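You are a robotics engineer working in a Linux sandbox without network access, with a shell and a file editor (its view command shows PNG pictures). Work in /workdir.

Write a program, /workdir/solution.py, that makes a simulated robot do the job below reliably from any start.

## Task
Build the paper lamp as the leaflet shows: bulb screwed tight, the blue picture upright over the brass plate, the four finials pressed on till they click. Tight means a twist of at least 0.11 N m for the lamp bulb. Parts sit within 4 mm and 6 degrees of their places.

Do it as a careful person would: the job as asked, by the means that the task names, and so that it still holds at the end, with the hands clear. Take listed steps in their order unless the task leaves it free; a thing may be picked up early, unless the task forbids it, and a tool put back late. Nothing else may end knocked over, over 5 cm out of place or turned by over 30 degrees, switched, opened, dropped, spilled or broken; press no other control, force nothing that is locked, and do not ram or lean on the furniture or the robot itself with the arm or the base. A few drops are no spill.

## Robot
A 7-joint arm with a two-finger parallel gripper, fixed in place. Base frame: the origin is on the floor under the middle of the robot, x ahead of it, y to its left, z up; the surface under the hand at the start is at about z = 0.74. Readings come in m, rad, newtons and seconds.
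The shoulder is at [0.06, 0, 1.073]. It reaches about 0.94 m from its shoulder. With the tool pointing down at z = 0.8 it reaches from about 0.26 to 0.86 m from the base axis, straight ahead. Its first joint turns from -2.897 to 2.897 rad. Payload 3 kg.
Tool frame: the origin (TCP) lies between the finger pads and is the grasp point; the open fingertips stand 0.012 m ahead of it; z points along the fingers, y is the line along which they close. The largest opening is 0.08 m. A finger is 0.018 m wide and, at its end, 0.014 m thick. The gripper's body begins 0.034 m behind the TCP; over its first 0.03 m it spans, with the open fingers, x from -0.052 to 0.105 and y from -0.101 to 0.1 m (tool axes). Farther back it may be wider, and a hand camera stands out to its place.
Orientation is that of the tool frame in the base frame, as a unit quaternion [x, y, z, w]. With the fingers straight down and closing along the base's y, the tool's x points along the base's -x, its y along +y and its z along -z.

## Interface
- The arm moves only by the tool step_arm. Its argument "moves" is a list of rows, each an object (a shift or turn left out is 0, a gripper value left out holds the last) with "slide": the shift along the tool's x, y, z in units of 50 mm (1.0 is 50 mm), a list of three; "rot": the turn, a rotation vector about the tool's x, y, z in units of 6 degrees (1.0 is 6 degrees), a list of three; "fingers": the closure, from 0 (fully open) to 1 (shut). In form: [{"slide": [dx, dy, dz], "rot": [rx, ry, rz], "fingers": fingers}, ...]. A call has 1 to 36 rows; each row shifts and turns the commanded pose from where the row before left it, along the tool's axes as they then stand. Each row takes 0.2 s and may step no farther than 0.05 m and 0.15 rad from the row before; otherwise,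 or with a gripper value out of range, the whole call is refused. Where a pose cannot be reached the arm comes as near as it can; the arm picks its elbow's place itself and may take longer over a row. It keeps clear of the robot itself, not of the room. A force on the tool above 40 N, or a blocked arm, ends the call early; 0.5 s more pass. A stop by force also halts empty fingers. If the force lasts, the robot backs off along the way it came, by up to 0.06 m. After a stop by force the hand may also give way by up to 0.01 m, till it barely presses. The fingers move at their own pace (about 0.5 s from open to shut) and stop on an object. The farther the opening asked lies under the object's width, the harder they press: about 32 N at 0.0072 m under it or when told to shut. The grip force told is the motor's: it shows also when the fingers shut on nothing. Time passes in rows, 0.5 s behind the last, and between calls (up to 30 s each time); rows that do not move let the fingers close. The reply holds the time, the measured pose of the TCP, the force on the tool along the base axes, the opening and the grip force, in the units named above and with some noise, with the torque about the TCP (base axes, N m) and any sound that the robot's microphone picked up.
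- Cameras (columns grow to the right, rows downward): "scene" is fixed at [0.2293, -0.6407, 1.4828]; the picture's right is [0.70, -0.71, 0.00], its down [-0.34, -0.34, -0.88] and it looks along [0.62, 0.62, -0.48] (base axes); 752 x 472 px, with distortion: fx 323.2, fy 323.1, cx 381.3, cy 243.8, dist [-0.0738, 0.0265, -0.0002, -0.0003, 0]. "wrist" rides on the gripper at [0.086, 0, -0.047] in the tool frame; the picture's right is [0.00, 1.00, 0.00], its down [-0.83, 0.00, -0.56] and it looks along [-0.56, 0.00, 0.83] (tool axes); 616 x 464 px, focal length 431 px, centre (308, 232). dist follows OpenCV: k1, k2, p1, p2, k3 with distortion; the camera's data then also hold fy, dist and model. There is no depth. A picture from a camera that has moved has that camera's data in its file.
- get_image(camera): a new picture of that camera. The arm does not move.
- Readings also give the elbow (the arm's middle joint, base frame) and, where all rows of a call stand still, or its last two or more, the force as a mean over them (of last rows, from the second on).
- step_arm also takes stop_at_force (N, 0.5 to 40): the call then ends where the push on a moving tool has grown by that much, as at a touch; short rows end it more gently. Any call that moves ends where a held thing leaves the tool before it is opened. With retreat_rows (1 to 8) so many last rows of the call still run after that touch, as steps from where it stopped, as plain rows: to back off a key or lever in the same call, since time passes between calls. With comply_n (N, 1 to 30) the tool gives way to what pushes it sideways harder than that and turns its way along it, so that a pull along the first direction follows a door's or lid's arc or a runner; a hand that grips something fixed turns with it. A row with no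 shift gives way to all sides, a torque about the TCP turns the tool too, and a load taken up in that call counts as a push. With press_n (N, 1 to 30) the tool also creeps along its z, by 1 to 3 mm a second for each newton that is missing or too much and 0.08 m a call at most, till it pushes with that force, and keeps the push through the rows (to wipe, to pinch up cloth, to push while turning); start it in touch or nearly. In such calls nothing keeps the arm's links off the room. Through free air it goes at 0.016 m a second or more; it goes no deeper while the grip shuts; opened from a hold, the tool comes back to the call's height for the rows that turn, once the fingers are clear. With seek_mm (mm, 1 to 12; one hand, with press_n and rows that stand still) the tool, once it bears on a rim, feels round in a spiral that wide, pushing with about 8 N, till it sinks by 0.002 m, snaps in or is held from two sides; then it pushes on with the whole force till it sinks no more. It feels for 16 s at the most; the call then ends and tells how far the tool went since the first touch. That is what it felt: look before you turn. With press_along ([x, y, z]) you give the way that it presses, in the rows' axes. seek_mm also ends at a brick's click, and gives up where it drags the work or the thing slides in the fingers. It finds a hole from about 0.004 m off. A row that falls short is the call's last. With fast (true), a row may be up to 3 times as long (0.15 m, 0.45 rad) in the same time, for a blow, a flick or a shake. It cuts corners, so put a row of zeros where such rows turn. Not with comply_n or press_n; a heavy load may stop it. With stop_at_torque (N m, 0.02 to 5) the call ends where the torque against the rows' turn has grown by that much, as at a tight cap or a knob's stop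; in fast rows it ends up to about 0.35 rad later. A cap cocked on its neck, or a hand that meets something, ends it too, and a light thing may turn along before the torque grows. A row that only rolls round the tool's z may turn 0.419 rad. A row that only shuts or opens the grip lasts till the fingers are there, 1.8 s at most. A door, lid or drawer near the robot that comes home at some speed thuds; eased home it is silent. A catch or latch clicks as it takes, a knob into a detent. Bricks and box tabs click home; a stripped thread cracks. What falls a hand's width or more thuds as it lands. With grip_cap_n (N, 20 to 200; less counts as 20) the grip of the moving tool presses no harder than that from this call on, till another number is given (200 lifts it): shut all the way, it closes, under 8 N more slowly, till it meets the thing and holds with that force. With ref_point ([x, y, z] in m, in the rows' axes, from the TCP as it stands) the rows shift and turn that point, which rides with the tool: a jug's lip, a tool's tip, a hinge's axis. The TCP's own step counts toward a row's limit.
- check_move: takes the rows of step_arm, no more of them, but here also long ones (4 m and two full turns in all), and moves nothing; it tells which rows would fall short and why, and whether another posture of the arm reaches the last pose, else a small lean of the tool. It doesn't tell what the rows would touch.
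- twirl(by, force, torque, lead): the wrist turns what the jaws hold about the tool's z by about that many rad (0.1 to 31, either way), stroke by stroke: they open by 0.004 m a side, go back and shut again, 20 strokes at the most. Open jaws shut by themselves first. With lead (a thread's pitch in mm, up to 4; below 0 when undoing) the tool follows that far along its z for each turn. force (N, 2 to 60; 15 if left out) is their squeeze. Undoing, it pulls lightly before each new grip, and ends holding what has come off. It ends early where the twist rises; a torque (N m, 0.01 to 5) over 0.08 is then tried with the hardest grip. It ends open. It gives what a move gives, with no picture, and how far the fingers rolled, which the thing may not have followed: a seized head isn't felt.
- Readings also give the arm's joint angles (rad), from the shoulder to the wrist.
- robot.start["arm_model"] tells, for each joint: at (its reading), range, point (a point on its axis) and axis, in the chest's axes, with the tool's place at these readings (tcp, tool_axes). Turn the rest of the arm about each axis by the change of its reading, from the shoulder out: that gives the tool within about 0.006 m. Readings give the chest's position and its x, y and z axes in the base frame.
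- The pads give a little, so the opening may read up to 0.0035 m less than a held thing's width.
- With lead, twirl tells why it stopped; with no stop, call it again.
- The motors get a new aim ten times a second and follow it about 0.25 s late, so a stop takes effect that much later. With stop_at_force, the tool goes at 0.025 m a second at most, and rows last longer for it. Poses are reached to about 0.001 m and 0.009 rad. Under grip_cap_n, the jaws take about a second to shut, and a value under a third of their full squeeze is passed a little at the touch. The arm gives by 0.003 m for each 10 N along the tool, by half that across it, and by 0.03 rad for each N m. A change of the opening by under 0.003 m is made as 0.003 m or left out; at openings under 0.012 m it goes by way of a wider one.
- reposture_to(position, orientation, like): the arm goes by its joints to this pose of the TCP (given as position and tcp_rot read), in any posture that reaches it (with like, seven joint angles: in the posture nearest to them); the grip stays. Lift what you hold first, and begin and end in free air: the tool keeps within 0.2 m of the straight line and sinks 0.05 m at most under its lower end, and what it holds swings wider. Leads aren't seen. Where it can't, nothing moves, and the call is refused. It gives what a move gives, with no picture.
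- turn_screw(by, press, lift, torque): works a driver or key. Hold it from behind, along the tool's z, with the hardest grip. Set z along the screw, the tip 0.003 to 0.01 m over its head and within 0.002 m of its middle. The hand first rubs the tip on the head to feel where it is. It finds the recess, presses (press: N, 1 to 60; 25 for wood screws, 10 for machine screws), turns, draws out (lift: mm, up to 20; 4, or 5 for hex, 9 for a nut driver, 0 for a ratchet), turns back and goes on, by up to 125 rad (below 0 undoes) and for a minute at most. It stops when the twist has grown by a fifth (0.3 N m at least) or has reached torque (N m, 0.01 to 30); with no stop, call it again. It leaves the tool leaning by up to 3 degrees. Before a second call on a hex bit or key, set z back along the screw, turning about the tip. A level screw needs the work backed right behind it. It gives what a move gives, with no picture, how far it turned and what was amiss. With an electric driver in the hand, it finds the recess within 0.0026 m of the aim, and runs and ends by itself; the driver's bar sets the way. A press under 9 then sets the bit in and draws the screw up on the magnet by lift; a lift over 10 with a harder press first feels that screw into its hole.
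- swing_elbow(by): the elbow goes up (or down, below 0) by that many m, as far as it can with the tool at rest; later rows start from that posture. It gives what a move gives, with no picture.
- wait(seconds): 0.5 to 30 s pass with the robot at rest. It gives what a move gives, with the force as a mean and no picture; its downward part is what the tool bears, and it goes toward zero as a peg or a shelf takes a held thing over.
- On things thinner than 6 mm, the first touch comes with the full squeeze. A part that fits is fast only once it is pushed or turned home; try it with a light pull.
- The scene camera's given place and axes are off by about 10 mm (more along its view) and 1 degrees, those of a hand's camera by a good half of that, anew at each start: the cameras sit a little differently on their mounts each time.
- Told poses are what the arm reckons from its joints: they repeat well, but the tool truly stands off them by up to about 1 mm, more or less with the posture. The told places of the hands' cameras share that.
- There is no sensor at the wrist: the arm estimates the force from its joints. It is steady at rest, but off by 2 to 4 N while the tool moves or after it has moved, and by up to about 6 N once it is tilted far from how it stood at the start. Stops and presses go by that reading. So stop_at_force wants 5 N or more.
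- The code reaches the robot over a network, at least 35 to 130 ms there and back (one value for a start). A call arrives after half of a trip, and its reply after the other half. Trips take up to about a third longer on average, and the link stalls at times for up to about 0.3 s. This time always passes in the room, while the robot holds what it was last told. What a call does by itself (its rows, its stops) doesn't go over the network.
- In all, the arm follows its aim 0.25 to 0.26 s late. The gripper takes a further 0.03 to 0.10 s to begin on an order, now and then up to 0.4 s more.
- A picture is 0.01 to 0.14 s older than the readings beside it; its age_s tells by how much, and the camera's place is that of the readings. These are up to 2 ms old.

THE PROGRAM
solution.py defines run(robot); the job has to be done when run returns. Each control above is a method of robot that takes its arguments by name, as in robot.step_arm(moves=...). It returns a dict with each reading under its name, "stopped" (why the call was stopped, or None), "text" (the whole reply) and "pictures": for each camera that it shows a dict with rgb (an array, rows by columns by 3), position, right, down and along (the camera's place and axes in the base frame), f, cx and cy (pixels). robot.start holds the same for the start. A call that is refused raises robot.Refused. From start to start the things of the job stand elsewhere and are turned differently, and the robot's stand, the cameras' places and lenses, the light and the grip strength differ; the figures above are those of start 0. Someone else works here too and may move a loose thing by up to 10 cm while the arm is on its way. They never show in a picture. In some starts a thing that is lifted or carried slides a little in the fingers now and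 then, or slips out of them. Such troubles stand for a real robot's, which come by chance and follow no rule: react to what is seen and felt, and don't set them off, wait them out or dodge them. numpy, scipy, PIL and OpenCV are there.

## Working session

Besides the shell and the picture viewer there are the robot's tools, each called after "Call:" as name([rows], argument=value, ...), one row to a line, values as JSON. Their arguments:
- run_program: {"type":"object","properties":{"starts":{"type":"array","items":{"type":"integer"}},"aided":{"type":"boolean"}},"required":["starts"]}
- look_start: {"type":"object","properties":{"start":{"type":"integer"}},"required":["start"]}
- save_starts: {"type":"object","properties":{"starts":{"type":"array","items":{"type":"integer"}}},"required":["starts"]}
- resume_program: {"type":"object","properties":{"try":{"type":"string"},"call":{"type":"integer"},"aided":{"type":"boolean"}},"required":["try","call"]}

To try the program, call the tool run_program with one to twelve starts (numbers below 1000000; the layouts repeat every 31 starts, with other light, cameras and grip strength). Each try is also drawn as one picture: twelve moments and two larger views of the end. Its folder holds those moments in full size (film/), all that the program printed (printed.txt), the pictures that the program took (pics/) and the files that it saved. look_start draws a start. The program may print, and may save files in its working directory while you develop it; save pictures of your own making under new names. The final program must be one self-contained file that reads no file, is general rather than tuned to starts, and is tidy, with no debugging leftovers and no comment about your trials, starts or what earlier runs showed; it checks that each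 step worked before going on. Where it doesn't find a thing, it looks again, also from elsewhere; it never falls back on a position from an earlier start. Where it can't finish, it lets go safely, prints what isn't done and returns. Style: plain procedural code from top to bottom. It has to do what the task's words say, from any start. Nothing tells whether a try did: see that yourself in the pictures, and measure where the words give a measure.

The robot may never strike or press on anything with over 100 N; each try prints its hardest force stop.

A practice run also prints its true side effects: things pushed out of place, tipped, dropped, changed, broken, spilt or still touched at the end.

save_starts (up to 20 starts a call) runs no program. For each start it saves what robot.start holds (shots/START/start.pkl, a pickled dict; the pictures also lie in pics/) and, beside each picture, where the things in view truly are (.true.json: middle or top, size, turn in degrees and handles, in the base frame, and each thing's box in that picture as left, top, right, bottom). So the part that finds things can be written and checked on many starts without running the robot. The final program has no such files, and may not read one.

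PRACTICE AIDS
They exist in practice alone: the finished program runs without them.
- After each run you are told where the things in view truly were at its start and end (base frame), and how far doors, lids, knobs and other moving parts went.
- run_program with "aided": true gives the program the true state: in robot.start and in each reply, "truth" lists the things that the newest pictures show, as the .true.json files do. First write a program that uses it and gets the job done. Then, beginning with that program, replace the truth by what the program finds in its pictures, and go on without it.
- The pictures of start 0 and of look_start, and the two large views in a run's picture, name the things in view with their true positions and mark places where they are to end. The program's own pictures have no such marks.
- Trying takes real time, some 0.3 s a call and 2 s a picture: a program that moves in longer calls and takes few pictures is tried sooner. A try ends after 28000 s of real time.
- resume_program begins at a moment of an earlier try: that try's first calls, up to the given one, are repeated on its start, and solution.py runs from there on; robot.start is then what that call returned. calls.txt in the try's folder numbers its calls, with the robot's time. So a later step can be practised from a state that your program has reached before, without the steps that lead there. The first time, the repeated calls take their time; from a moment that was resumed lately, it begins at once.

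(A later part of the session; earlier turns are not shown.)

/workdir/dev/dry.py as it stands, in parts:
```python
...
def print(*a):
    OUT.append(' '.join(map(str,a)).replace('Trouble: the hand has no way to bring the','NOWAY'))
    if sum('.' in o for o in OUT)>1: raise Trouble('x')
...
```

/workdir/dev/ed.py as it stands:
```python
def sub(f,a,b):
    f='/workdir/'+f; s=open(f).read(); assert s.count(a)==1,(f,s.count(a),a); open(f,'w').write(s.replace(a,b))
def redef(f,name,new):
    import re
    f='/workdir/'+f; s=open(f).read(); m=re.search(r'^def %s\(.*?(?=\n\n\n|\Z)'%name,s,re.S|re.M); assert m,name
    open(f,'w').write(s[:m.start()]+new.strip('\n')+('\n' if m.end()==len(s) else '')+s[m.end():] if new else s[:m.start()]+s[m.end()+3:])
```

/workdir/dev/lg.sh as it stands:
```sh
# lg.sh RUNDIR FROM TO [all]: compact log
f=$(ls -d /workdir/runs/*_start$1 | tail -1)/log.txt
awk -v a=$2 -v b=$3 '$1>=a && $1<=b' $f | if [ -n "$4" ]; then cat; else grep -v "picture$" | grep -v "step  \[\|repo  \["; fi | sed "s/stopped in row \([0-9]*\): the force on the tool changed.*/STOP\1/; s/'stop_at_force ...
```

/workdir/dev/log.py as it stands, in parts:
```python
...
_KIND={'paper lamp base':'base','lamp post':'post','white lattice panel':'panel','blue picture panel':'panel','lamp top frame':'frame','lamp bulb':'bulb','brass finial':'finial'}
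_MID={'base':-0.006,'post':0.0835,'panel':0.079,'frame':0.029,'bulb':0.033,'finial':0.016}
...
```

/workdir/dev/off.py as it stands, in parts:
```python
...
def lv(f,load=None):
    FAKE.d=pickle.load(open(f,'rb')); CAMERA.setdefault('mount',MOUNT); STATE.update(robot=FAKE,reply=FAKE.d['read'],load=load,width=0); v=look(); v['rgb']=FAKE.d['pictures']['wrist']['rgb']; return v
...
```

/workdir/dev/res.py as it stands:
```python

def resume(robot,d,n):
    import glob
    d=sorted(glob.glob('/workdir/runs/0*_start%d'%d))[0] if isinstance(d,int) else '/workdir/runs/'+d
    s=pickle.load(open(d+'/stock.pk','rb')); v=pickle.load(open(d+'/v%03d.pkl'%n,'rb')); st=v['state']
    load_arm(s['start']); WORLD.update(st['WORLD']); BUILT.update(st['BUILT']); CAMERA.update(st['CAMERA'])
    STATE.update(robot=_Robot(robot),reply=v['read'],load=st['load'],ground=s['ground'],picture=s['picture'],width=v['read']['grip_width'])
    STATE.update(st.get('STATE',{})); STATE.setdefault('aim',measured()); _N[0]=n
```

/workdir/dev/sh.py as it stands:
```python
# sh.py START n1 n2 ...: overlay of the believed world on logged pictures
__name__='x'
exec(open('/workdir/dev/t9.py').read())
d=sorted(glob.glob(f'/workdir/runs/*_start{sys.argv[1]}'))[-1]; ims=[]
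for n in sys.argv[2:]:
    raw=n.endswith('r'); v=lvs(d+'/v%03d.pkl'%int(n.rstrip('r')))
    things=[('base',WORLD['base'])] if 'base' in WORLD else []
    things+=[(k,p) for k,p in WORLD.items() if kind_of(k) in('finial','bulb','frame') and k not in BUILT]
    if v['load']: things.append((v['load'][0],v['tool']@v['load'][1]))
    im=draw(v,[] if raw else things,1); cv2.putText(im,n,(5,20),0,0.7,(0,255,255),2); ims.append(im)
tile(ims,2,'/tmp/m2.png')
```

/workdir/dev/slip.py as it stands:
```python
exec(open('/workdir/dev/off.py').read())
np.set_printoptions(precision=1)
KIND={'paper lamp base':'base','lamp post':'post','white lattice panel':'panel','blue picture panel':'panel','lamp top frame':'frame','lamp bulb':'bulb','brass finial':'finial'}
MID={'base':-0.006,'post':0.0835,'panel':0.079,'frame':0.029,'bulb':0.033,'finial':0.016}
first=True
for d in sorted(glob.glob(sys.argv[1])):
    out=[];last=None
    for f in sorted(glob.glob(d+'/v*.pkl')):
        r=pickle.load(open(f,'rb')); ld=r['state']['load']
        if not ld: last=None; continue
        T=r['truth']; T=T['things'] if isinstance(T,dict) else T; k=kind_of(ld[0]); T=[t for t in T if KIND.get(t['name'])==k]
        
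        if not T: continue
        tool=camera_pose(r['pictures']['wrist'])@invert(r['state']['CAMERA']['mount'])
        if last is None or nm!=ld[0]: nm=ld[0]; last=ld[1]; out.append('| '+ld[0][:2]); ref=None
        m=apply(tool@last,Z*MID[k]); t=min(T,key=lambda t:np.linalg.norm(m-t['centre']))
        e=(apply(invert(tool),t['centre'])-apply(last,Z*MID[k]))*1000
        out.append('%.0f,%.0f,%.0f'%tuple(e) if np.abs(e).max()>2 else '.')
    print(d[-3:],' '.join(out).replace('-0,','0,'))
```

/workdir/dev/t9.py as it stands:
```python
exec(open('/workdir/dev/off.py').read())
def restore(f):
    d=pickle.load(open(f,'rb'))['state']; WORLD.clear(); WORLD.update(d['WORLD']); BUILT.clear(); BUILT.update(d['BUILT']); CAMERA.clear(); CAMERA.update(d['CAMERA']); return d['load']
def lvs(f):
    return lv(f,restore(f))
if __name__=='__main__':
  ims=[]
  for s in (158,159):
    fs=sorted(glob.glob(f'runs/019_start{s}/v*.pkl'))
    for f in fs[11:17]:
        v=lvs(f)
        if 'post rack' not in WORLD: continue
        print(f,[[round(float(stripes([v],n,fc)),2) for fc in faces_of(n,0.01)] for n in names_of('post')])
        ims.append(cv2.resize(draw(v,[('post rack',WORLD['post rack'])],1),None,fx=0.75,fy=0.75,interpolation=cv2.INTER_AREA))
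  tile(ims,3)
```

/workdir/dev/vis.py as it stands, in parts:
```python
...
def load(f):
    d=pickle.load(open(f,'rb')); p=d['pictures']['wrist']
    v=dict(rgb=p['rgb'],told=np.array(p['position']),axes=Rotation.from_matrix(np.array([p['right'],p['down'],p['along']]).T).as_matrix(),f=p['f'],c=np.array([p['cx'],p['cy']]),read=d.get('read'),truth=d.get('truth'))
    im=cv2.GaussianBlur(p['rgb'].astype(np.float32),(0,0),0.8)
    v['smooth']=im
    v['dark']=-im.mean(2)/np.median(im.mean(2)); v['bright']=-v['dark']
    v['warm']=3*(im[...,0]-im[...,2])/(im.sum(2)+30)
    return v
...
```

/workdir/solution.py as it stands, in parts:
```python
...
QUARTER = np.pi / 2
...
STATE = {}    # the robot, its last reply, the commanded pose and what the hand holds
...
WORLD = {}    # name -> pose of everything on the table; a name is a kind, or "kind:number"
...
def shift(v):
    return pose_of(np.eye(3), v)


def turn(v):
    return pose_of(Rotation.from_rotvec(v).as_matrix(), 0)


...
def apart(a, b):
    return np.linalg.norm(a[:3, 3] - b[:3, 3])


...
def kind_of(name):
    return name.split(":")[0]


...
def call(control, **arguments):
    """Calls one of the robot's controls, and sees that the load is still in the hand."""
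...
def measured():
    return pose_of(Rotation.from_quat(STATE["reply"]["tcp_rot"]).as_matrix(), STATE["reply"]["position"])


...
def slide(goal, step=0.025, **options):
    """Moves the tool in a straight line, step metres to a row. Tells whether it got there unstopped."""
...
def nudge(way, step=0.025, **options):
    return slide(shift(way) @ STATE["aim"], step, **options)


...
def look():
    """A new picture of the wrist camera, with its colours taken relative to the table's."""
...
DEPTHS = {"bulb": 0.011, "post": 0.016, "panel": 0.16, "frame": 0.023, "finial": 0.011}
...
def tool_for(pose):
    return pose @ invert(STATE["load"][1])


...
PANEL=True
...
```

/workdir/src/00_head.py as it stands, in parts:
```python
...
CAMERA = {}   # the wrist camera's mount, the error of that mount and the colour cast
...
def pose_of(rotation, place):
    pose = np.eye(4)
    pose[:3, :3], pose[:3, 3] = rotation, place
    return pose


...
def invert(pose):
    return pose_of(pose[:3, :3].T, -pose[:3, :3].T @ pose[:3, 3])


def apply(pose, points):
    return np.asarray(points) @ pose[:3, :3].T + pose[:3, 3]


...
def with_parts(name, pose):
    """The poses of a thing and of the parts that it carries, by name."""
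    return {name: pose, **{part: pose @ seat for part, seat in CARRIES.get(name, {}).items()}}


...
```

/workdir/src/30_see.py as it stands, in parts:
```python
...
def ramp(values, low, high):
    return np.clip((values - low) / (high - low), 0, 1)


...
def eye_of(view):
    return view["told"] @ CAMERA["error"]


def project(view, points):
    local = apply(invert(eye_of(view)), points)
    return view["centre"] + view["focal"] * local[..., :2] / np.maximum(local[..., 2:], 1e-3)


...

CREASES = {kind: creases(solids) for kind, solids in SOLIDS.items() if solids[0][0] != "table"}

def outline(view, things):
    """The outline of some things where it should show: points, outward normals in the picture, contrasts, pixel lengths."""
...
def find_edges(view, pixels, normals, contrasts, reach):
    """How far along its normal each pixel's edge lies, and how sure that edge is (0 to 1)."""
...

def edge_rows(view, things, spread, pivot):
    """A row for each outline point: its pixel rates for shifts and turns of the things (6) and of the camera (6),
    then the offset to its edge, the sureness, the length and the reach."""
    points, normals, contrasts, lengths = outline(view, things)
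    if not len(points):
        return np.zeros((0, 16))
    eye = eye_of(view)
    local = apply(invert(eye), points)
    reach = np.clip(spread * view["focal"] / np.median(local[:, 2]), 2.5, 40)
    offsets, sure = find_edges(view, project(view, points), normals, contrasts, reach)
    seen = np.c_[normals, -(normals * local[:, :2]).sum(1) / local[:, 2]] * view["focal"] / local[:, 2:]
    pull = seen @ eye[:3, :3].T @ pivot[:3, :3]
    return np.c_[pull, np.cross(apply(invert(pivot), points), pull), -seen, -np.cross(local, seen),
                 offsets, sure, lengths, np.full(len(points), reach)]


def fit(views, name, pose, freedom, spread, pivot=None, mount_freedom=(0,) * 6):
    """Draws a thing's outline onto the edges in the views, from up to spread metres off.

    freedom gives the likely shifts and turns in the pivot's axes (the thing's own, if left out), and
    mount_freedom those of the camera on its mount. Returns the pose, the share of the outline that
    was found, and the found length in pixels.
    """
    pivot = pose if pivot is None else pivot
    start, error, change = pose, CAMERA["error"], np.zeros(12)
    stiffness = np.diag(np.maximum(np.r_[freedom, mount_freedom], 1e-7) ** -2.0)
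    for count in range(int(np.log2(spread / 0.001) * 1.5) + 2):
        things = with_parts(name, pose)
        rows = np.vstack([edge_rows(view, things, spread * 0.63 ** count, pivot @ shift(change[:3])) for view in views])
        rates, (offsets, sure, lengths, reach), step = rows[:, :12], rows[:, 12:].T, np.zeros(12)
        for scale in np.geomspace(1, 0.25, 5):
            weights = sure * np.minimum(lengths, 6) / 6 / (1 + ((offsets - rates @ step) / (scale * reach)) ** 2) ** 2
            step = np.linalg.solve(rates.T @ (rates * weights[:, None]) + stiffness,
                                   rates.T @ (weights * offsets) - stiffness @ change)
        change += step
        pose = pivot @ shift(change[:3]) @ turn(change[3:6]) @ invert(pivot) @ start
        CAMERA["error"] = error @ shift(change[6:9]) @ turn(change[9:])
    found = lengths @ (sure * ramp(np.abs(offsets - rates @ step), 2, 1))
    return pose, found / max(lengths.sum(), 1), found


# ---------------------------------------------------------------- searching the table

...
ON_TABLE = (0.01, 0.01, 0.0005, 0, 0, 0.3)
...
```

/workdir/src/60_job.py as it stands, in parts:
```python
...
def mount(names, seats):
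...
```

```bash
cd /workdir && cat > dev/lean.py <<'E'
# lean.py RUNGLOB: true offsets (base axes) of built posts/panels at each picture
exec(open('/workdir/dev/off.py').read())
np.set_printoptions(precision=0)
for d in sorted(glob.glob(sys.argv[1])):
    last=''
    for f in sorted(glob.glob(d+'/v*.pkl')):
        r=pickle.load(open(f,'rb')); T=r.get('truth')
        if not T: continue
        T=T['things'] if isinstance(T,dict) else T
        W=r['state']['WORLD']
        if 'base' not in W: continue
        B=W['base']; out=[]
        for t in T:
            if t['name'] in('lamp post','white lattice panel','blue picture panel'):
                p=apply(invert(B),t['centre'])*1000
                if np.abs(p[:2]).max()<90 and p[2]<95: out.append('%s(%.0f,%.0f,%.0f t%s)'%(t['name'][-4:-2],*p,t['tilt']))
        s=' '.join(sorted(out))
        if s and s!=last: print(f[-18:-4],s); last=s
E
python3 dev/lean.py 'runs/020_start175' | cut -c1-200; python3 dev/lean.py 'runs/020_start177' | cut -c1-200 | tail -12
```

```text
_start175/v141 po(-61,61,84 t0)
_start175/v158 po(-60,61,83 t0) po(60,61,83 t0)
_start175/v175 po(-60,-60,83 t0) po(-61,61,83 t0) po(59,61,83 t0)
_start175/v192 po(-59,-59,84 t0) po(-60,61,84 t0) po(60,-59,84 t0) po(60,61,84 t0)
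_start175/v210 an(-2,61,80 t0) po(-60,-60,84 t0) po(-61,61,84 t0) po(59,62,84 t0) po(60,-59,84 t0)
_start175/v228 an(-1,61,80 t0) an(-60,-0,80 t0) po(-59,-59,84 t0) po(-60,61,84 t0) po(60,-59,84 t0) po(60,61,84 t0)
_start175/v242 an(-1,61,80 t0) an(-60,-1,80 t0) po(-59,-60,84 t0) po(-60,61,84 t0) po(60,60,84 t0) po(61,-60,84 t0)
_start175/v251 an(-1,61,79 t0) an(-60,-1,79 t0) po(-59,-60,83 t0) po(-60,60,83 t0) po(60,-60,83 t0) po(60,59,83 t0)
_start175/v270 an(-1,60,80 t0) an(-59,-1,80 t0) po(-59,-60,84 t0) po(-60,60,84 t0) po(61,-60,84 t0) po(61,60,84 t0)
_start175/v300 an(-1,61,79 t0) an(-59,-0,79 t0) po(-59,-60,83 t0) po(-60,61,83 t0) po(61,-60,83 t0) po(61,61,83 t0)
_start175/v329 an(-1,61,78 t0) an(-59,-0,78 t0) po(-59,-60,82 t0) po(-60,61,82 t0) po(61,-60,82 t0) po(61,61,82 t0)
_start175/v358 an(-0,61,78 t0) an(-59,-0,78 t0) po(-59,-59,82 t0) po(-60,61,82 t0) po(61,-59,82 t0) po(61,61,82 t0)
_start177/v184 po(-60,-61,84 t0) po(-60,59,84 t0) po(60,59,84 t0) po(61,-61,84 t0)
_start177/v202 an(-59,1,80 t0) po(-59,-60,84 t0) po(-60,60,84 t0) po(60,60,84 t0) po(61,-60,84 t0)
_start177/v220 an(-2,59,80 t0) an(-62,0,80 t0) po(-61,59,84 t0) po(-62,-61,84 t0) po(60,-61,84 t0) po(60,59,84 t0)
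_start177/v239 an(-1,60,80 t0) an(-61,1,80 t0) an(61,-1,80 t0) po(-60,60,84 t0) po(-61,-60,84 t0) po(60,-61,84 t0) po(61,60,84 t0)
_start177/v244 an(-1,60,80 t0) an(-61,1,80 t0) an(61,-1,80 t0) po(-60,60,84 t0) po(-61,-60,84 t0) po(60,-61,85 t0) po(61,60,84 t0)
_start177/v255 an(-2,60,80 t0) an(-61,0,80 t0) an(1,-61,80 t0) an(60,-1,80 t0) po(-60,59,84 t0) po(-61,-61,84 t0) po(60,-61,84 t0) po(60,60,84 t0)
_start177/v276 an(-2,60,80 t0) an(-61,0,80 t0) an(1,-61,80 t0) an(60,-1,80 t0) po(-60,59,84 t0) po(-61,-61,84 t0) po(60,-61,85 t0) po(60,60,85 t0)
_start177/v299 an(-1,62,81 t0) an(-59,2,81 t0) an(4,-58,81 t0) an(62,2,81 t0) po(-58,-59,85 t0) po(-59,61,85 t0) po(61,63,85 t0) po(63,-57,85 t0)
_start177/v327 an(-1,59,80 t0) an(-60,-1,80 t0) an(2,-61,80 t0) an(61,-2,80 t0) po(-59,59,84 t0) po(-60,-61,84 t0) po(61,-61,84 t0) po(61,59,84 t0)
_start177/v348 an(-0,59,79 t0) an(-59,-1,79 t0) an(1,-61,79 t0) an(61,-2,79 t0) po(-60,-61,83 t0) po(-60,58,83 t0) po(60,-61,84 t0) po(61,59,83 t0)
_start177/v369 an(-59,-1,80 t0) an(1,60,80 t0) an(2,-59,80 t0) an(62,1,80 t0) po(-58,-60,85 t0) po(-59,60,84 t0) po(61,61,85 t0) po(62,-59,84 t0)
_start177/v391 an(-61,1,81 t0) an(0,-58,81 t0) an(1,62,81 t0) an(60,2,81 t0) po(-60,-59,85 t0) po(-60,61,86 t0) po(60,-58,86 t0) po(60,62,85 t0)
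```

```bash
cd /workdir && python3 dev/sh.py 175 233 233r 2>&1 | tail -1; python3 - <<'E'
import glob
print(sorted(glob.glob('/workdir/runs/*_start175')))
E
```

```text
FileNotFoundError: [Errno 2] No such file or directory: '/workdir/runs/021_start175/v233.pkl'
['/workdir/runs/020_start175', '/workdir/runs/021_start175']
```

```bash
cd /workdir && sed -i "s#d=sorted(glob.glob(f'/workdir/runs/\*_start{sys.argv\[1\]}'))\[-1\]#d=sorted(glob.glob(f'/workdir/runs/*{sys.argv[1]}' if '_' in sys.argv[1] else f'/workdir/runs/*_start{sys.argv[1]}'))[-1]#" dev/sh.py && python3 dev/sh.py 020_start175 233 233r 2>&1 | tail -1; ls -la /tmp/m2.png
```

```text
-rw-r--r-- 1 agent agent 767039 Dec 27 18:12 /tmp/m2.png
```

View /tmp/m2.png

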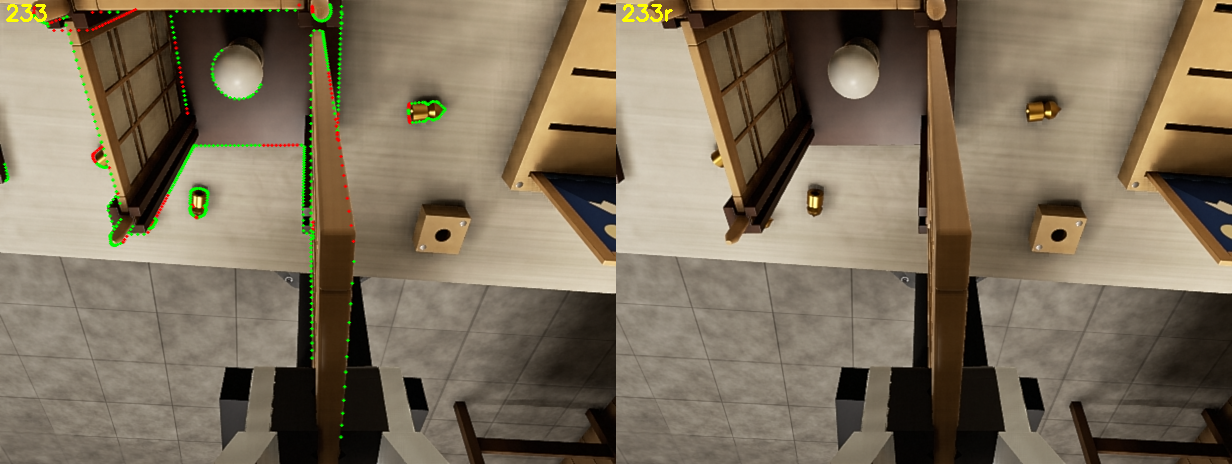

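```bash
cd /workdir && cat > dev/p1.py <<'E'

def steer(tool, step=0.002, **options):
    return slide(tool @ invert(measured()) @ STATE["aim"], step, **options)

def run(robot):
    isp=PANEL
    resume(robot,*((175,233) if isp else (168,NP)))
    name,held=STATE['load']; depth=DEPTHS[kind_of(name)]
    seats=[turn(Z*k*QUARTER)@shift((0,-0.06,0) if isp else (-0.06,-0.06,0)) for k in range(4)]
    goal=min((WORLD['base']@s for s in seats),key=lambda g:apart(g,shift(-Z*depth)@measured()@held))
    tip=np.zeros(3) if isp else -Z*0.016
    def err(g=goal): return (apply(invert(g)@measured()@held,tip)-tip)*1000
    def true():
        v=look(); T=_TR['now']; out=''
        for t in T:
            p=apply(invert(WORLD['base']),t['centre'])*1000
            if _KIND.get(t['name'])==kind_of(name) and np.linalg.norm(apply(v['tool']@held,Z*_MID[kind_of(name)])-t['centre'])<0.03:
                out+=' load %.0f,%.0f,%.0f'%tuple((apply(invert(v['tool']@held),t['centre'])-Z*_MID[kind_of(name)])*1000)
            elif t['name']=='lamp post' and np.abs(p).max()<95 and np.abs(np.abs(p[:2])-60).max()>1.6: out+=' post %.0f,%.0f'%tuple(p[:2])
        return out
    for seq in SEQS:
        for u,v in seq:
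            g=goal@shift((u/1000,v/1000,0))
            slide(tool_for(shift(Z*(depth+0.012))@g),0.01); es=[np.linalg.norm(err(g)[:2])]
            for h in (0.009,0.0075,0.006,0.0045):
                steer(tool_for(shift(Z*(depth+h))@g)); es.append(np.linalg.norm(err(g)[:2]))
            call('wait',seconds=0.5); t0=np.array(STATE['reply']['ft_torque']); f0=np.array(STATE['reply']['contact_force'])
            nudge(-Z*0.0105,0.001,stop_at_force=4); st=STATE['reply']['stopped']; e=err(); call('wait',seconds=0.5)
            t=(np.array(STATE['reply']['ft_torque'])-t0)@goal[:3,:3]; f=(np.array(STATE['reply']['contact_force'])-f0)@goal[:3,:3]
            builtins.print('%g,%g'%(u,v),' '.join('%.1f'%x for x in es),'X' if st else 'in','%.1f,%.1f,%.1f'%(e[0],e[1],e[2]-depth*1000),'F %.0f,%.0f,%.0f'%tuple(f),'T %.2f,%.2f'%tuple(t[:2]),true())
            nudge(Z*0.016,0.005)
            if st: break
E
(cat src/*.py dev/log.py dev/res.py; echo "PANEL=True; SEQS=[[(-1,v) for v in (-1.2,-2,-3,-4,-5)],[(-1,v) for v in (0,0.7,1.5)],[(u,-1.2) for u in (-2,-3,-4,-5,-6)],[(u,-1.2) for u in (0,1,2,3,4)]]"; cat dev/p1.py) > solution.py
```

```text
(no output)
```

Call:
resume_program(try="020_start175", call=233, aided=true)

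```text
start 175: the program ran to its end; ended at 697 s after 187 calls; force stops 0; side effects: an panel3 is still touched; picture: runs/022_start175/film.png
truly, at the start (base frame, m): paper lamp base middle [0.714, 0.198, 0.767], turned -92.0 degrees; lamp post middle [0.75, 0.465, 0.847], turned 0.0 degrees; lamp post middle [0.75, 0.415, 0.847], turned -90.0 degrees; lamp post middle [0.75, 0.365, 0.847], turned 90.0 degrees; lamp post middle [0.75, 0.315, 0.847], turned 180.0 degrees; white lattice panel middle [0.763, -0.17, 0.825], turned -90.0 degrees; white lattice panel middle [0.713, -0.17, 0.825], turned -90.0 degrees; white lattice panel middle [0.667, -0.17, 0.825], turned -90.0 degrees; blue picture panel middle [0.613, -0.17, 0.825], turned -90.0 degrees; lamp top frame middle [0.629, 0.498, 0.769], turned 174.0 degrees; lamp bulb middle [0.485, -0.019, 0.755], turned -24.0 degrees; brass finial middle [0.537, 0.224, 0.749], turned 173.0 degrees; brass finial middle [0.595, 0.219, 0.749], turned -51.0 degrees; brass finial middle [0.663, -0.004, 0.749], turned -79.0 degrees; brass finial middle [0.509, 0.288, 0.749], turned -76.0 degrees
truly, at the end (base frame, m): paper lamp base middle [0.704, 0.169, 0.767], turned -85.0 degrees; lamp post middle [0.65, 0.104, 0.857], turned 5.0 degrees; lamp post middle [0.639, 0.223, 0.857], turned -85.0 degrees; lamp post middle [0.77, 0.115, 0.858], turned 96.0 degrees; lamp post middle [0.759, 0.235, 0.857], turned -175.0 degrees; white lattice panel middle [0.764, 0.176, 0.853], turned 96.0 degrees; white lattice panel middle [0.698, 0.229, 0.853], turned -175.0 degrees; white lattice panel middle [0.713, 0.11, 1.021], turned 5.0 degrees; blue picture panel middle [0.613, -0.17, 0.825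], turned -90.0 degrees; lamp top frame middle [0.629, 0.498, 0.769], turned 174.0 degrees; lamp bulb middle [0.704, 0.169, 0.807], turned 123.0 degrees; brass finial middle [0.537, 0.224, 0.749], turned 173.0 degrees; brass finial middle [0.593, 0.309, 0.749], turned -141.0 degrees; brass finial middle [0.663, -0.004, 0.749], turned -79.0 degrees; brass finial middle [0.509, 0.288, 0.749], turned -76.0 degrees; paper lamp leaflet middle [0.964, 0.043, 0.873], turned -92.0 degrees
-1,-1.2 1.1 0.2 0.3 0.9 1.1 in -1.5,-0.9,-6.9 F 1,1,-1 T -0.01,0.13  load 1,-1,-1
-1,-2 1.0 1.4 0.4 0.6 1.4 in -1.9,-1.6,-6.4 F -0,0,1 T 0.01,-0.06  load 1,-1,-1
-1,-3 0.8 1.2 0.6 1.4 1.2 in -0.6,-1.9,-7.0 F -1,0,0 T 0.04,-0.10  load 1,-2,-1
-1,-4 0.8 0.6 0.3 1.1 0.3 X -0.2,-4.1,2.5 F -0,1,1 T -0.06,-0.03  load 1,-1,-0
-1,0 0.3 0.1 0.6 0.7 0.6 in -1.0,-0.4,-6.9 F 0,-0,1 T -0.04,-0.01  load 1,-2,-1
-1,0.7 0.7 0.2 0.2 0.5 0.8 in -2.1,0.3,-6.2 F -0,-0,-0 T 0.04,-0.02  load 2,-1,-1
-1,1.5 0.8 1.4 1.6 0.6 0.8 X 0.4,1.5,2.4 F -0,1,-1 T -0.15,-0.09  load 1,-2,-1
-2,-1.2 0.4 0.2 0.1 1.6 0.5 in -1.8,-0.7,-6.2 F -0,-0,-0 T -0.00,-0.05  load 2,-2,-1
-3,-1.2 1.4 0.5 0.5 0.3 0.7 in -3.9,-1.4,-6.3 F -0,-1,1 T 0.02,-0.06  load 1,-2,-1
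-4,-1.2 0.6 0.2 0.3 0.8 0.5 in -4.2,-1.1,-6.5 F 1,-0,0 T 0.07,0.17  load 1,-1,-1
-5,-1.2 0.3 1.0 0.2 0.1 0.3 in -5.0,-1.6,-6.6 F 1,1,-0 T -0.06,0.06  post 60,-62 load 1,-1,-1
-6,-1.2 0.2 1.7 0.9 0.5 0.9 in -5.5,-2.1,-6.7 F 0,-0,0 T 0.18,0.17  post 60,-62 load 1,-2,-0
0,-1.2 0.6 1.0 0.8 1.8 1.7 in -1.0,-0.7,-6.3 F -0,-0,-1 T 0.02,-0.11  post 60,-62 load 1,-1,-1
1,-1.2 1.5 0.1 0.1 0.3 1.0 in -0.1,-1.7,-7.6 F -0,-1,0 T 0.30,-0.02  load 2,-1,-1
2,-1.2 0.8 0.9 1.2 1.0 0.3 in 2.2,-0.8,-6.7 F -0,-1,-1 T 0.05,-0.08  load 1,-1,-1
3,-1.2 1.5 1.2 1.4 0.9 0.7 in 4.7,-1.8,-6.2 F -1,-0,0 T 0.09,-0.11  post 60,62 load 2,-2,-1
4,-1.2 1.5 0.7 1.0 0.7 1.2 in 4.8,-2.1,-6.5 F 1,1,1 T -0.16,0.01  post 60,62 load 1,-2,-1
```

```bash
cd /workdir && sed -i 's/steer(tool_for(shift(Z\*(depth+h))@g));/nudge((apply(shift(Z*(depth+h))@g,tip)-apply(measured()@held,tip))*(0.6,0.6,0)-Z*0.0018,0.002);/' dev/p1.py && grep -n "picture" runs/020_start168/log.txt | sed -n 20,34p | tr '\n' ' '; (cat src/*.py dev/log.py dev/res.py; echo "PANEL=False; NP=109; SEQS=[[(0,-v) for v in (0,1,2,3,4,5)],[(0,v) for v in (1,2,3,4,5)],[(-u,0) for u in (1,2,3,4,5)],[(u,0) for u in (1,2,3,4,5)]]"; cat dev/p1.py) > solution.py; bash dev/lg.sh 168 190 260 all | head -30
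```

```text
89: 166.3   #82 picture 100: 181.1   #91 picture 114: 274.0   #104 picture 119: 279.9   #109 picture 134: 298.6   #121 picture 139: 307.5   #126 picture 154: 328.1   #138 picture 159: 334.6   #143 picture 174: 354.5   #155 picture 179: 364.0   #160 picture 194: 384.9   #172 picture 199: 393.6   #177 picture 215: 422.7   #190 picture 220: 429.8   #195 picture 236: 456.4   #208 picture  256.8 #94 step [728.4 10.9 822.4] F [ 1. -1. -1.] g 60.1 
 257.7 #95 step [727.8 11.3 891.5] F [ 2. -2. -2.] g 60.1 
 258.9 TAKE post:0 at [749.66 215.08 762.87] lean 0 w 0.036000000000000004
 258.9 #96 step [728.2 11.1 891.7] F [ 1. -2. -1.] g 36.0 
```

Call:
resume_program(try="020_start168", call=109, aided=true)

```text
start 168: the program ran to its end; ended at 391 s after 99 calls; force stops 0; side effects: an post4 is still touched; picture: runs/023_start168/film.png
truly, at the start (base frame, m): paper lamp base middle [0.728, 0.012, 0.767], turned 81.0 degrees; lamp post middle [0.75, 0.365, 0.847], turned 0.0 degrees; lamp post middle [0.75, 0.315, 0.847], turned -90.0 degrees; lamp post middle [0.75, 0.265, 0.847], turned 90.0 degrees; lamp post middle [0.75, 0.215, 0.847], turned 180.0 degrees; white lattice panel middle [0.763, -0.27, 0.825], turned -90.0 degrees; white lattice panel middle [0.713, -0.27, 0.825], turned -90.0 degrees; white lattice panel middle [0.667, -0.27, 0.825], turned -90.0 degrees; blue picture panel middle [0.613, -0.27, 0.825], turned -90.0 degrees; lamp top frame middle [0.596, 0.26, 0.769], turned -152.0 degrees; lamp bulb middle [0.568, -0.335, 0.755], turned -2.0 degrees; brass finial middle [0.783, 0.161, 0.749], turned -81.0 degrees; brass finial middle [0.526, 0.067, 0.749], turned -121.0 degrees; brass finial middle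 [0.58, -0.154, 0.749], turned 74.0 degrees; brass finial middle [0.491, 0.125, 0.749], turned -162.0 degrees
truly, at the end (base frame, m): paper lamp base middle [0.728, 0.011, 0.767], turned 80.0 degrees; lamp post middle [0.75, 0.365, 0.847], turned 0.0 degrees; lamp post middle [0.75, 0.315, 0.847], turned -90.0 degrees; lamp post middle [0.75, 0.265, 0.847], turned 90.0 degrees; lamp post middle [0.794, 0.061, 0.889], turned 171.0 degrees; white lattice panel middle [0.763, -0.27, 0.825], turned -90.0 degrees; white lattice panel middle [0.713, -0.27, 0.825], turned -90.0 degrees; white lattice panel middle [0.667, -0.27, 0.825], turned -90.0 degrees; blue picture panel middle [0.613, -0.27, 0.825], turned -90.0 degrees; lamp top frame middle [0.596, 0.26, 0.769], turned -152.0 degrees; lamp bulb middle [0.728, 0.011, 0.807], turned -134.0 degrees; brass finial middle [0.566, 0.098, 0.749], turned -137.0 degrees; brass finial middle [0.526, 0.067, 0.749], turned -121.0 degrees; brass finial middle [0.58, -0.154, 0.749], turned 74.0 degrees; brass finial middle [0.491, 0.125, 0.749], turned -162.0 degrees; paper lamp leaflet middle [0.96, 0.104, 0.873], turned -88.0 degrees
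0,0 0.2 0.4 0.5 0.4 1.0 in -1.2,0.0,-6.7 F -1,1,-0 T 0.09,0.15  load -1,1,0
0,-1 1.0 0.6 0.7 0.9 0.8 X -1.3,-0.3,-3.0 F -2,-0,1 T 0.44,0.19  load -1,1,1
0,1 2.6 0.9 0.4 0.1 0.5 in -0.7,0.1,-5.5 F -0,-1,0 T -0.22,0.10  load -1,-0,1
0,2 2.7 0.9 0.4 0.3 0.7 in -0.6,1.2,-6.3 F -2,-0,1 T -0.07,0.04  load -0,0,1
0,3 1.7 0.9 0.6 0.5 0.8 in -0.9,1.4,-7.0 F -2,-1,-1 T -0.17,-0.01  load -0,0,1
0,4 1.8 1.1 0.8 0.5 0.8 X 0.5,3.9,-0.4 F 1,1,1 T 0.18,0.22  load -0,-0,2
-1,0 0.6 0.6 0.8 0.7 1.0 in -1.1,0.7,-6.8 F 0,1,0 T 0.31,0.07  load -0,0,2
-2,0 0.6 0.8 0.4 0.5 0.7 X -2.6,0.2,-3.0 F -0,-0,-1 T 0.08,-0.11  load -0,0,1
1,0 0.2 0.2 0.1 0.3 0.6 X 1.6,0.1,-0.2 F 1,0,1 T 0.11,0.45  load 0,0,1
```

```bash
cd /workdir && grep -B7 -A2 "slipped" runs/020_start172/log.txt | cut -c1-230; echo; grep -B6 -A1 "slipped" runs/020_start173/log.txt | cut -c1-230; grep -n "clock\|^[0-9]" runs/020_start173/calls.txt | sed -n 60,64p | cut -c1-200
```

```text
 129.7 follow base True (0.97, 1814) est-true [0.45 0.95 0.01] dyaw -0.3 tilt est 0.0 true 0
 129.7   #70 step  [770.6 195.8 824.1] F [-1.  0.  2.] g 51.9 
 130.9   #71 step {'stop_at_force': 10} [771.4 196.1 788.7] F [-2.  0. -0.] g 51.9 
 133.1   #72 step  [771.2 195.8 788.4] F [-1. -1. -0.] g 31.9 
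 134.1   #73 step  [770.2 196.1 828.6] F [ -0.   0. -13.] g 31.9 
 136.4 PUT DOWN [710.45 166.02 773.02]
 136.4   #74 repo  [717.2 168.7 838. ] F [-0.  1. -1.] g 0.0 ['stopped: the held thing left the tool; the commanded pose is now the measur']
 138.1 PRINT Trouble: the base slipped out of the fingers.
 138.1   #75 step  [716.6 168.9 836. ] F [-1.  1.  1.] g 80.0 
 140.1   #76 repo  [ 441.5  188.7 1210.6] F [0. 2. 0.] g 80.0 

 157.3   #89 picture
 157.3 follow bulb True (0.97, 362) est-true [0.48 1.11 0.42] dyaw -133.8 tilt est 75.0 true 75
 157.3   #90 step  [633.  147.7 794.1] F [-1. -0.  0.] g 55.5 
 158.4   #91 step {'stop_at_force': 10} [633.2 147.2 758.6] F [-1.  0. -0.] g 55.5 
 160.6   #92 step  [633.1 147.2 758.5] F [-2.  0.  0.] g 36.2 
 162.0   #93 step  [632.5 146.8 798.3] F [-0. -0. -0.] g 0.0 ['stopped in row 5: the held thing left the tool; the commanded pose is now t']
 163.6 PRINT Trouble: the bulb slipped out of the fingers.
 163.6   #94 step  [632.6 146.8 798.3] F [-1. -0. -1.] g 80.0 
--
 363.2   #181 step  [574.8 210.9 988.1] F [-1. -0. -0.] g 35.7 
 365.2   #182 repo  [701. 447. 986.] F [-0.  0.  0.] g 35.7 
 367.5   #183 step  [700.8 456.6 952. ] F [1. 1. 0.] g 35.7 
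 368.5   #184 step {'stop_at_force': 10} [701.  465.4 918. ] F [ 0.  0. -0.] g 35.7 
 370.6   #185 step  [700.9 465.4 917.8] F [0. 0. 0.] g 19.8 
 371.6   #186 step  [700.5 465.6 958.1] F [ 0.  1. -1.] g 7.0 
 373.4 PRINT Trouble: the post slipped out of the fingers.
 373.4   #187 step  [700.5 465.6 958. ] F [ 0.  1. -1.] g 80.0 
60:60 108.3 s step_arm
61:61 110.7 s reposture_to
62:62 113.0 s step_arm
63:63 114.4 s step_arm
64:64 116.5 s step_arm
```

```bash
cd /workdir && python3 dev/slip.py 'runs/020*' | cut -c1-420; grep -h "TAKE" runs/020_start177/log.txt | cut -c1-100
```

```text
167 | bu . . | po 1,2,-1 . | po . . | po . . | po . . | pa -3,1,0 . | pa . . -32,0,-14 -35,1,-18 | pa 1,1,9 2,1,9 | pa . . | pa . . | pa . . .
168 | bu . . | po . . | po . . | po . . | po . . | pa . . | pa . . | pa . . | pa . . | fr . . | fi . . -3,0,-3 -2,0,-4 | fi . . | fi . -11,0,-1 -5,0,-1 -5,0,5 | fi . . .
169 | bu . . | po . . | po . . | po . . | po . . | pa . . | pa 3,-1,0 2,1,4 | pa 2,-1,0 2,1,5 5,1,4 6,1,4 | pa -2,0,-21 -2,1,-21 -1,1,-22 -1,1,-21
170 | bu . . | po . . 2,-2,-0 . | po 0,-2,-0 . | po . . 1,-1,-3 1,-1,-4
171 | bu . . | po . . | po . . | po . . | po . . | pa . . | pa 3,-1,-0 . | pa 2,-1,0 . | pa 2,-1,-1 3,0,-0 | fr . . | fi . .
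172 
173 | bu . . | po . . | po . . | po . .
174 | bu -2,1,-0 . | po . . | po . . | po 0,-1,-2 1,0,-2 | po . . | pa . . | pa . . | pa . . | pa . . | fr . . | fi -3,1,0 . -2,0,-3 -1,1,-3 | fi . . | fi . . | fi . . | fi . . .
175 | bu . . | po . . | po . 2,1,-2 | po . . | po . . | pa -1,3,1 . | pa 2,0,1 . | pa 2,0,-0 2,1,1 2,2,-0 3,2,-1
176 
177 | bu . . | po . . | po . . | po . . | po . . | pa -2,0,-0 . | pa . . | pa . . | pa . 0,0,8 | fr . . | fi -2,0,-2 . | fi -2,0,-1 . | fi . . | fi -3,0,-1 -3,-1,0
178 | bu -3,1,-1 -2,2,-1 | po . . | po -2,1,-1 . | po 0,0,-2 . | po -2,1,-3 . -2,2,-3 | pa . . | pa . . | pa . . | pa . . | fr . . | fi . -2,0,-3 | fi . -1,0,-3 | fi . -1,0,-3 | fi . -1,1,-3 .
  84.2 TAKE finial:0 at [622.99 148.73 748.86] lean 0 w 0.034
 110.0 TAKE base at [763.64  49.52 773.02] lean 0 w 0.052000000000000005
 133.0 TAKE bulb at [639.36  -4.42 746.5 ] lean 0 w 0.055999999999999994
 249.0 TAKE post:3 at [800.01 264.49 762.86] lean 15 w 0.036000000000000004
 276.0 TAKE post:1 at [800.13 364.49 762.86] lean 15 w 0.036000000000000004
 303.3 TAKE post:2 at [800.07 314.49 762.86] lean 15 w 0.036000000000000004
 328.6 TAKE post:0 at [800.18 414.49 762.86] lean 30 w 0.036000000000000004
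 353.0 TAKE panel:2 at [ 765.19 -220.71  746.62] lean 0 w 0.030000000000000002
 390.4 TAKE panel:1 at [ 715.19 -220.55  746.62] lean 0 w 0.030000000000000002
 423.1 TAKE panel:3 at [ 815.19 -220.88  746.62] lean 10 w 0.030000000000000002
 457.3 TAKE panel:0 at [ 665.19 -220.39  746.62] lean 0 w 0.030000000000000002
 494.0 TAKE frame at [661.4  421.48 740.03] lean 0 w 0.04
 524.2 TAKE finial:3 at [635.   291.03 749.11] lean 30 w 0.034
 556.6 TAKE finial:0 at [615.53 236.58 748.86] lean 0 w 0.034
 590.8 TAKE finial:1 at [725.85 254.91 749.19] lean 0 w 0.034
 625.1 TAKE finial:0 at [617.99 241.92 748.72] lean 0 w 0.034
 655.9 TAKE finial:2 at [576.68 167.42 749.13] lean 15 w 0.034
```

```bash
cd /workdir && for s in 174 177 178; do grep -h "load finial\|lower rest" runs/020_start$s/log.txt | tail -16 | sed 's/  */ /g; s/est-true/e-t/; s/dyaw.*//' | cut -c1-150; echo; done
```

```text
 556.5 lower rest 0.8
 621.5 load finial:0 [(0.25, 64), (0.23, 47)] change [0. 0. 0.] [0. 0. 0.] e-t [-2.76 0.08 0.18] 
 650.0 load finial:0 [(0.13, 15), (0.61, 82)] change [1.16 0.21 1.46] [-0. 0.29 0. ] e-t [-0.61 0.24 -0.45] 
 659.1 load finial:0 [(0.56, 75), (0.6, 81)] change [0.03 0.15 0.05] [-0. -0. 0.] e-t [-0.49 0.27 -0.91] 
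 663.5 lower rest 1.5
 684.7 load finial:2 [(0.67, 89), (0.71, 95)] change [-0.12 0.06 -0.13] [-0. -0. 0.] e-t [-0.04 -0.44 -0.56] 
 693.7 load finial:2 [(0.71, 95), (0.7, 95)] change [0.02 0.08 0.03] [-0. 0. 0.] e-t [-0.78 0.5 -0.69] 
 705.2 lower rest -0.1
 747.3 load finial:2 [(0.63, 78), (0.66, 81)] change [0.1 0.08 0.12] [-0. 0. 0.] e-t [-0.45 -0.2 -1.37] 
 756.3 load finial:2 [(0.77, 95), (0.77, 95)] change [0.09 0.09 0.1 ] [-0. 0. 0.] e-t [-0.52 0.92 -0.14] 
 768.7 lower rest -0.2
 811.7 load finial:2 [(0.72, 88), (0.71, 87)] change [-0.21 0.08 -0.25] [-0. -0.01 0. ] e-t [ 0.2 0.02 -1.22] 
 821.5 load finial:2 [(0.77, 95), (0.78, 95)] change [-0.04 0.07 -0.04] [-0. -0. 0.] e-t [-0.67 1.02 -0.6 ] 
 833.1 lower rest -0.1
 874.7 load finial:2 [(0.53, 65), (0.52, 64)] change [0. 0.03 0.01] [-0. 0. 0.] e-t [-0.75 -0.23 -1.8 ] 
 883.8 load finial:2 [(0.64, 80), (0.65, 81)] change [0.08 0.04 0.09] [-0. 0. 0.] e-t [-0.89 1.09 -0.25] 

 420.8 lower rest 1.1
 454.8 lower rest 3.9
 491.7 lower rest 7.8
 521.9 lower rest -0.2
 538.2 load finial:3 [(0.51, 89), (0.71, 121)] change [-0.99 -0.29 -0.77] [ 0.01 -0.12 -0. ] e-t [-0.11 -1.11 -0.84] 
 547.2 load finial:3 [(0.47, 80), (0.46, 75)] change [ 0. -0. 0.] [0. 0. 0.] e-t [-0.8 -0.58 -0.84] 
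 551.2 lower rest 2.4
 607.4 load finial:1 [(0.27, 83), (0.07, 28)] change [ 0. -0. 0.] [0. 0. 0.] e-t [-1.52 -1.33 -0.52] 
 615.7 load finial:1 [(0.41, 125), (0.11, 39)] change [ 0. -0. 0.] [0. 0. 0.] e-t [-0.75 -0.85 1.52] 
 619.8 lower rest 2.3
 637.3 load finial:0 [(0.47, 151), (0.43, 150)] change [ 0. 0. -0.] [0. 0. 0.] e-t [-0.58 -1.42 -0.82] 
 646.3 load finial:0 [(0.39, 123), (0.05, 19)] change [ 0. 0. -0.] [0. 0. 0.] e-t [-0.44 -0.91 0.22] 
 650.4 lower rest 2.0
 668.1 load finial:2 [(0.42, 94), (0.76, 177)] change [-2.04 -0.41 0.51] [ 0. -0.3 -0. ] e-t [-0.22 -0.98 -1.35] 
 677.4 load finial:2 [(0.4, 91), (0.4, 91)] change [ 0. -0. 0.] [0. 0. 0.] e-t [-0.31 0.13 -0.59] 
 682.7 lower rest 2.5

 433.6 lower rest 2.0
 469.6 lower rest 1.7
 503.7 lower rest 3.0
 541.2 lower rest 1.3
 570.0 lower rest -0.0
 587.4 load finial:2 [(0.08, 11), (0.72, 111)] change [-1.24 0.07 -1.7 ] [-0. -0.59 0. ] e-t [0.12 0.13 0.51] 
 596.6 load finial:2 [(0.68, 105), (0.68, 105)] change [-0.01 0.08 -0.02] [-0. 0. 0.] e-t [-0.18 0.15 -0.94] 
 608.2 lower rest 0.5
 652.8 load finial:2 [(0.11, 16), (0.77, 118)] change [-1.16 0.08 -1.43] [-0. -0.76 -0. ] e-t [ 0.29 0.43 -0.61] 
 662.2 load finial:2 [(0.79, 122), (0.78, 120)] change [-0.02 0.08 -0.04] [-0. -0. 0.] e-t [ 0.02 0.8 -0.85] 
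 673.9 lower rest -0.0
 717.8 load finial:2 [(0.13, 19), (0.69, 105)] change [-1.09 0.04 -1.39] [-0. -0.82 -0. ] e-t [ 1.07 0.92 -0.05] 
 727.2 load finial:2 [(0.73, 112), (0.73, 112)] change [-0.03 0.01 -0.04] [-0. -0. 0.] e-t [-0.05 0.93 -0.65] 
 738.9 lower rest 0.3
 783.5 load finial:2 [(0.13, 18), (0.69, 96)] change [-1.05 0.11 -1.57] [-0. -0.75 0. ] e-t [ 0.27 0.91 -0.63] 
 792.8 load finial:2 [(0.67, 95), (0.42, 46)] change [-0.02 0.02 -0.04] [-0. -0. -0.] e-t [ 0.96 0.92 -0.95] 
```

```bash
cd /workdir && cp -r src src_020 && cat > /tmp/e1.py <<'E'
import sys; sys.path.insert(0,'/workdir/dev')
from ed import *
redef('src/30_see.py','edge_rows','''
def edge_rows(view, things, spread, pivot):
    """A row for each outline point: its rates for shifts and turns of the things (6) and of the camera (6) and for a
    swelling of the outline, then the offset to its edge, the sureness, the length and the reach.

    All are in grains: a grain is a pixel far off and 0.4 mm close by, which is how well an edge can be told.
    """
    points, normals, contrasts, lengths = outline(view, things)
    if not len(points):
        return np.zeros((0, 17))
    eye = eye_of(view)
    local = apply(invert(eye), points)
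    grain = np.hypot(1, 0.0004 * view["focal"] / local[:, 2:])
    grains_per_metre = view["focal"] / local[:, 2:] / grain
    reach = np.clip(spread * np.median(grains_per_metre), 2.5, 40)
    offsets, sure = find_edges(view, project(view, points), normals * grain, contrasts, reach)
    seen = np.c_[normals, -(normals * local[:, :2]).sum(1) / local[:, 2]] * grains_per_metre
    pull = seen @ eye[:3, :3].T @ pivot[:3, :3]
    return np.c_[pull, np.cross(apply(invert(pivot), points), pull), -seen, -np.cross(local, seen), np.ones(len(points)),
                 offsets, sure, lengths / grain[:, 0], np.full(len(points), reach)]
''')
redef('src/30_see.py','fit','''
def fit(views, name, pose, freedom, spread, pivot=None, mount_freedom=(0,) * 6):
    """Draws a thing's outline onto the edges in the views, from up to spread metres off.

    freedom gives the likely shifts and turns in the pivot's axes (the thing's own, if left out), and
    mount_freedom those of the camera on its mount. Returns the pose, the share of the outline that
    was found, and the found length in grains.
    """
    pivot = pose if pivot is None else pivot
    start, error, change = pose, CAMERA["error"], np.zeros(13)
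    stiffness = np.diag(np.maximum(np.r_[freedom, mount_freedom, SWELL], 1e-7) ** -2.0)
    for count in range(int(np.log2(spread / 0.001) * 1.5) + 2):
        things = with_parts(name, pose)
        rows = np.vstack([edge_rows(view, things, spread * 0.63 ** count, pivot @ shift(change[:3])) for view in views])
        rates, (offsets, sure, lengths, reach), step = rows[:, :13], rows[:, 13:].T, np.zeros(13)
        change[12] = 0
        for scale in np.geomspace(1, 0.25, 5):
            weights = sure * np.minimum(lengths, 6) / 6 / (1 + ((offsets - rates @ step) / (scale * reach)) ** 2) ** 2
            step = np.linalg.solve(rates.T @ (rates * weights[:, None]) + stiffness,
                                   rates.T @ (weights * offsets) - stiffness @ change)
        change += step
        pose = pivot @ shift(change[:3]) @ turn(change[3:6]) @ invert(pivot) @ start
        CAMERA["error"] = error @ shift(change[6:9]) @ turn(change[9:12])
    found = lengths @ (sure * ramp(np.abs(offsets - rates @ step), 2, 1))
    return pose, found / max(lengths.sum(), 1), found
''')
sub('src/30_see.py','CREASES = {kind','SWELL = 0.3\nCREASES = {kind')
E
python3 /tmp/e1.py; cat > dev/ev1.py <<'E'
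# relative accuracy load tip vs seat in hover pictures
__name__='x'
exec(open('/workdir/dev/t9.py').read())
import re
KIND={'paper lamp base':'base','lamp post':'post','white lattice panel':'panel','blue picture panel':'panel','lamp top frame':'frame','lamp bulb':'bulb','brass finial':'finial'}
MID={'base':-0.006,'post':0.0835,'panel':0.079,'frame':0.029,'bulb':0.033,'finial':0.016}
def hovers(pat,kinds):
    for d in sorted(glob.glob(pat)):
        last=None
        for f in sorted(glob.glob(d+'/v*.pkl')):
            r=pickle.load(open(f,'rb')); ld=r['state']['load']
            if not ld: last=None; continue
            if last is None or last[0]!=ld[0]: last=ld; n=0
            n+=1
            if n!=2 or kind_of(ld[0]) not in kinds: continue
            CAMERA.clear(); restore(f); v=lv(f,last); T=r['truth']; T=T['things'] if isinstance(T,dict) else T
            k=kind_of(ld[0]); m=apply(v['tool']@last[1],Z*MID[k]); tl=[t for t in T if KIND.get(t['name'])==k]; tb=[t for t in T if t['name']=='paper lamp base']
            if not tl or not tb: continue
            t=min(tl,key=lambda t:np.linalg.norm(m-t['centre']))
            yield f,v,np.array(t['centre']),np.array(tb[0]['centre'])
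E
cat > /tmp/e2.py <<'E'
exec(open('/workdir/dev/ev1.py').read())
kind=sys.argv[1]
S={'none':None,'z+y':(0.0001,0.0005,0.004,0.004,0.0005,0.0005),'z+y+x':(0.0005,0.0005,0.004,0.004,0.0005,0.0005),'z+y+x+s':(0.0005,0.0005,0.004,0.004,0.003,0.0005)}
res={k:[] for k in S}; sh=[]
for f,v,tl,tb in hovers('runs/020*',[kind]):
    name,held=v['load']; P0=v['tool']@held; tool=v['tool']
    lev=pose_of(np.c_[np.cross(tool[:3,1],Z),tool[:3,1],Z],tool[:3,3]); lev[:3,:3]=Rotation.from_matrix(lev[:3,:3]).as_matrix()
    B,s,l=fit([v],'base',WORLD['base'],ON_TABLE,0.004,shift(WORLD['base'][:3,3])); tip=-Z*0.016*(kind=='post')
    eb=apply(B,Z*MID['base'])-tb
    row=[s]
    for k,fr in S.items():
        P,s,l=(P0,0,0) if fr is None else fit([v],name,P0,fr,0.008,lev)
        true_tip=tl+P0[:3,:3]@(tip-Z*MID[kind])
        res[k].append((apply(P,tip)-true_tip-eb*(1,1,0))@lev[:3,:3]*1000); row.append(s)
    sh.append(row)
    if len(sys.argv)>2: print(f[14:22],np.round(row,2),*[np.round(res[k][-1],1) for k in S])
for k in S: a=np.array(res[k]); print(k,len(a),'mean',a.mean(0).round(2),'rms',np.sqrt((a**2).mean(0)).round(2),'max',np.abs(a).max(0).round(1))
print('shares min',np.min(sh,0).round(2),'med',np.median(sh,0).round(2))
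E
for k in post panel; do python3 /tmp/e2.py $k; done
```

```text
none 38 mean [ 0.56 -0.09 -1.14] rms [1.32 0.65 1.28] max [3.1 1.7 2.1]
z+y 38 mean [ 0.57  0.01 -0.81] rms [1.32 0.47 1.96] max [3.1 1.1 6.2]
z+y+x 38 mean [ 0.64  0.02 -1.03] rms [1.27 0.47 2.01] max [3.1 1.2 6.2]
z+y+x+s 38 mean [ 0.7   0.02 -1.14] rms [1.27 0.48 2.01] max [3.2 1.2 6.2]
shares min [0.75 0.   0.64 0.74 0.77] med [0.95 0.   0.9  0.91 0.91]
none 33 mean [ 0.63 -0.12  0.47] rms [1.49 0.67 4.38] max [ 3.5  1.6 21.2]
z+y 33 mean [ 0.63  0.02 -1.74] rms [1.48 0.69 3.9 ] max [ 3.5  1.6 20.3]
z+y+x 33 mean [ 0.56  0.03 -1.67] rms [1.4  0.7  3.84] max [ 3.3  1.6 20.1]
z+y+x+s 33 mean [ 0.54  0.03 -1.67] rms [1.37 0.69 3.83] max [ 3.3  1.6 20. ]
shares min [0.32 0.   0.76 0.77 0.77] med [0.86 0.   0.99 0.99 0.99]
```

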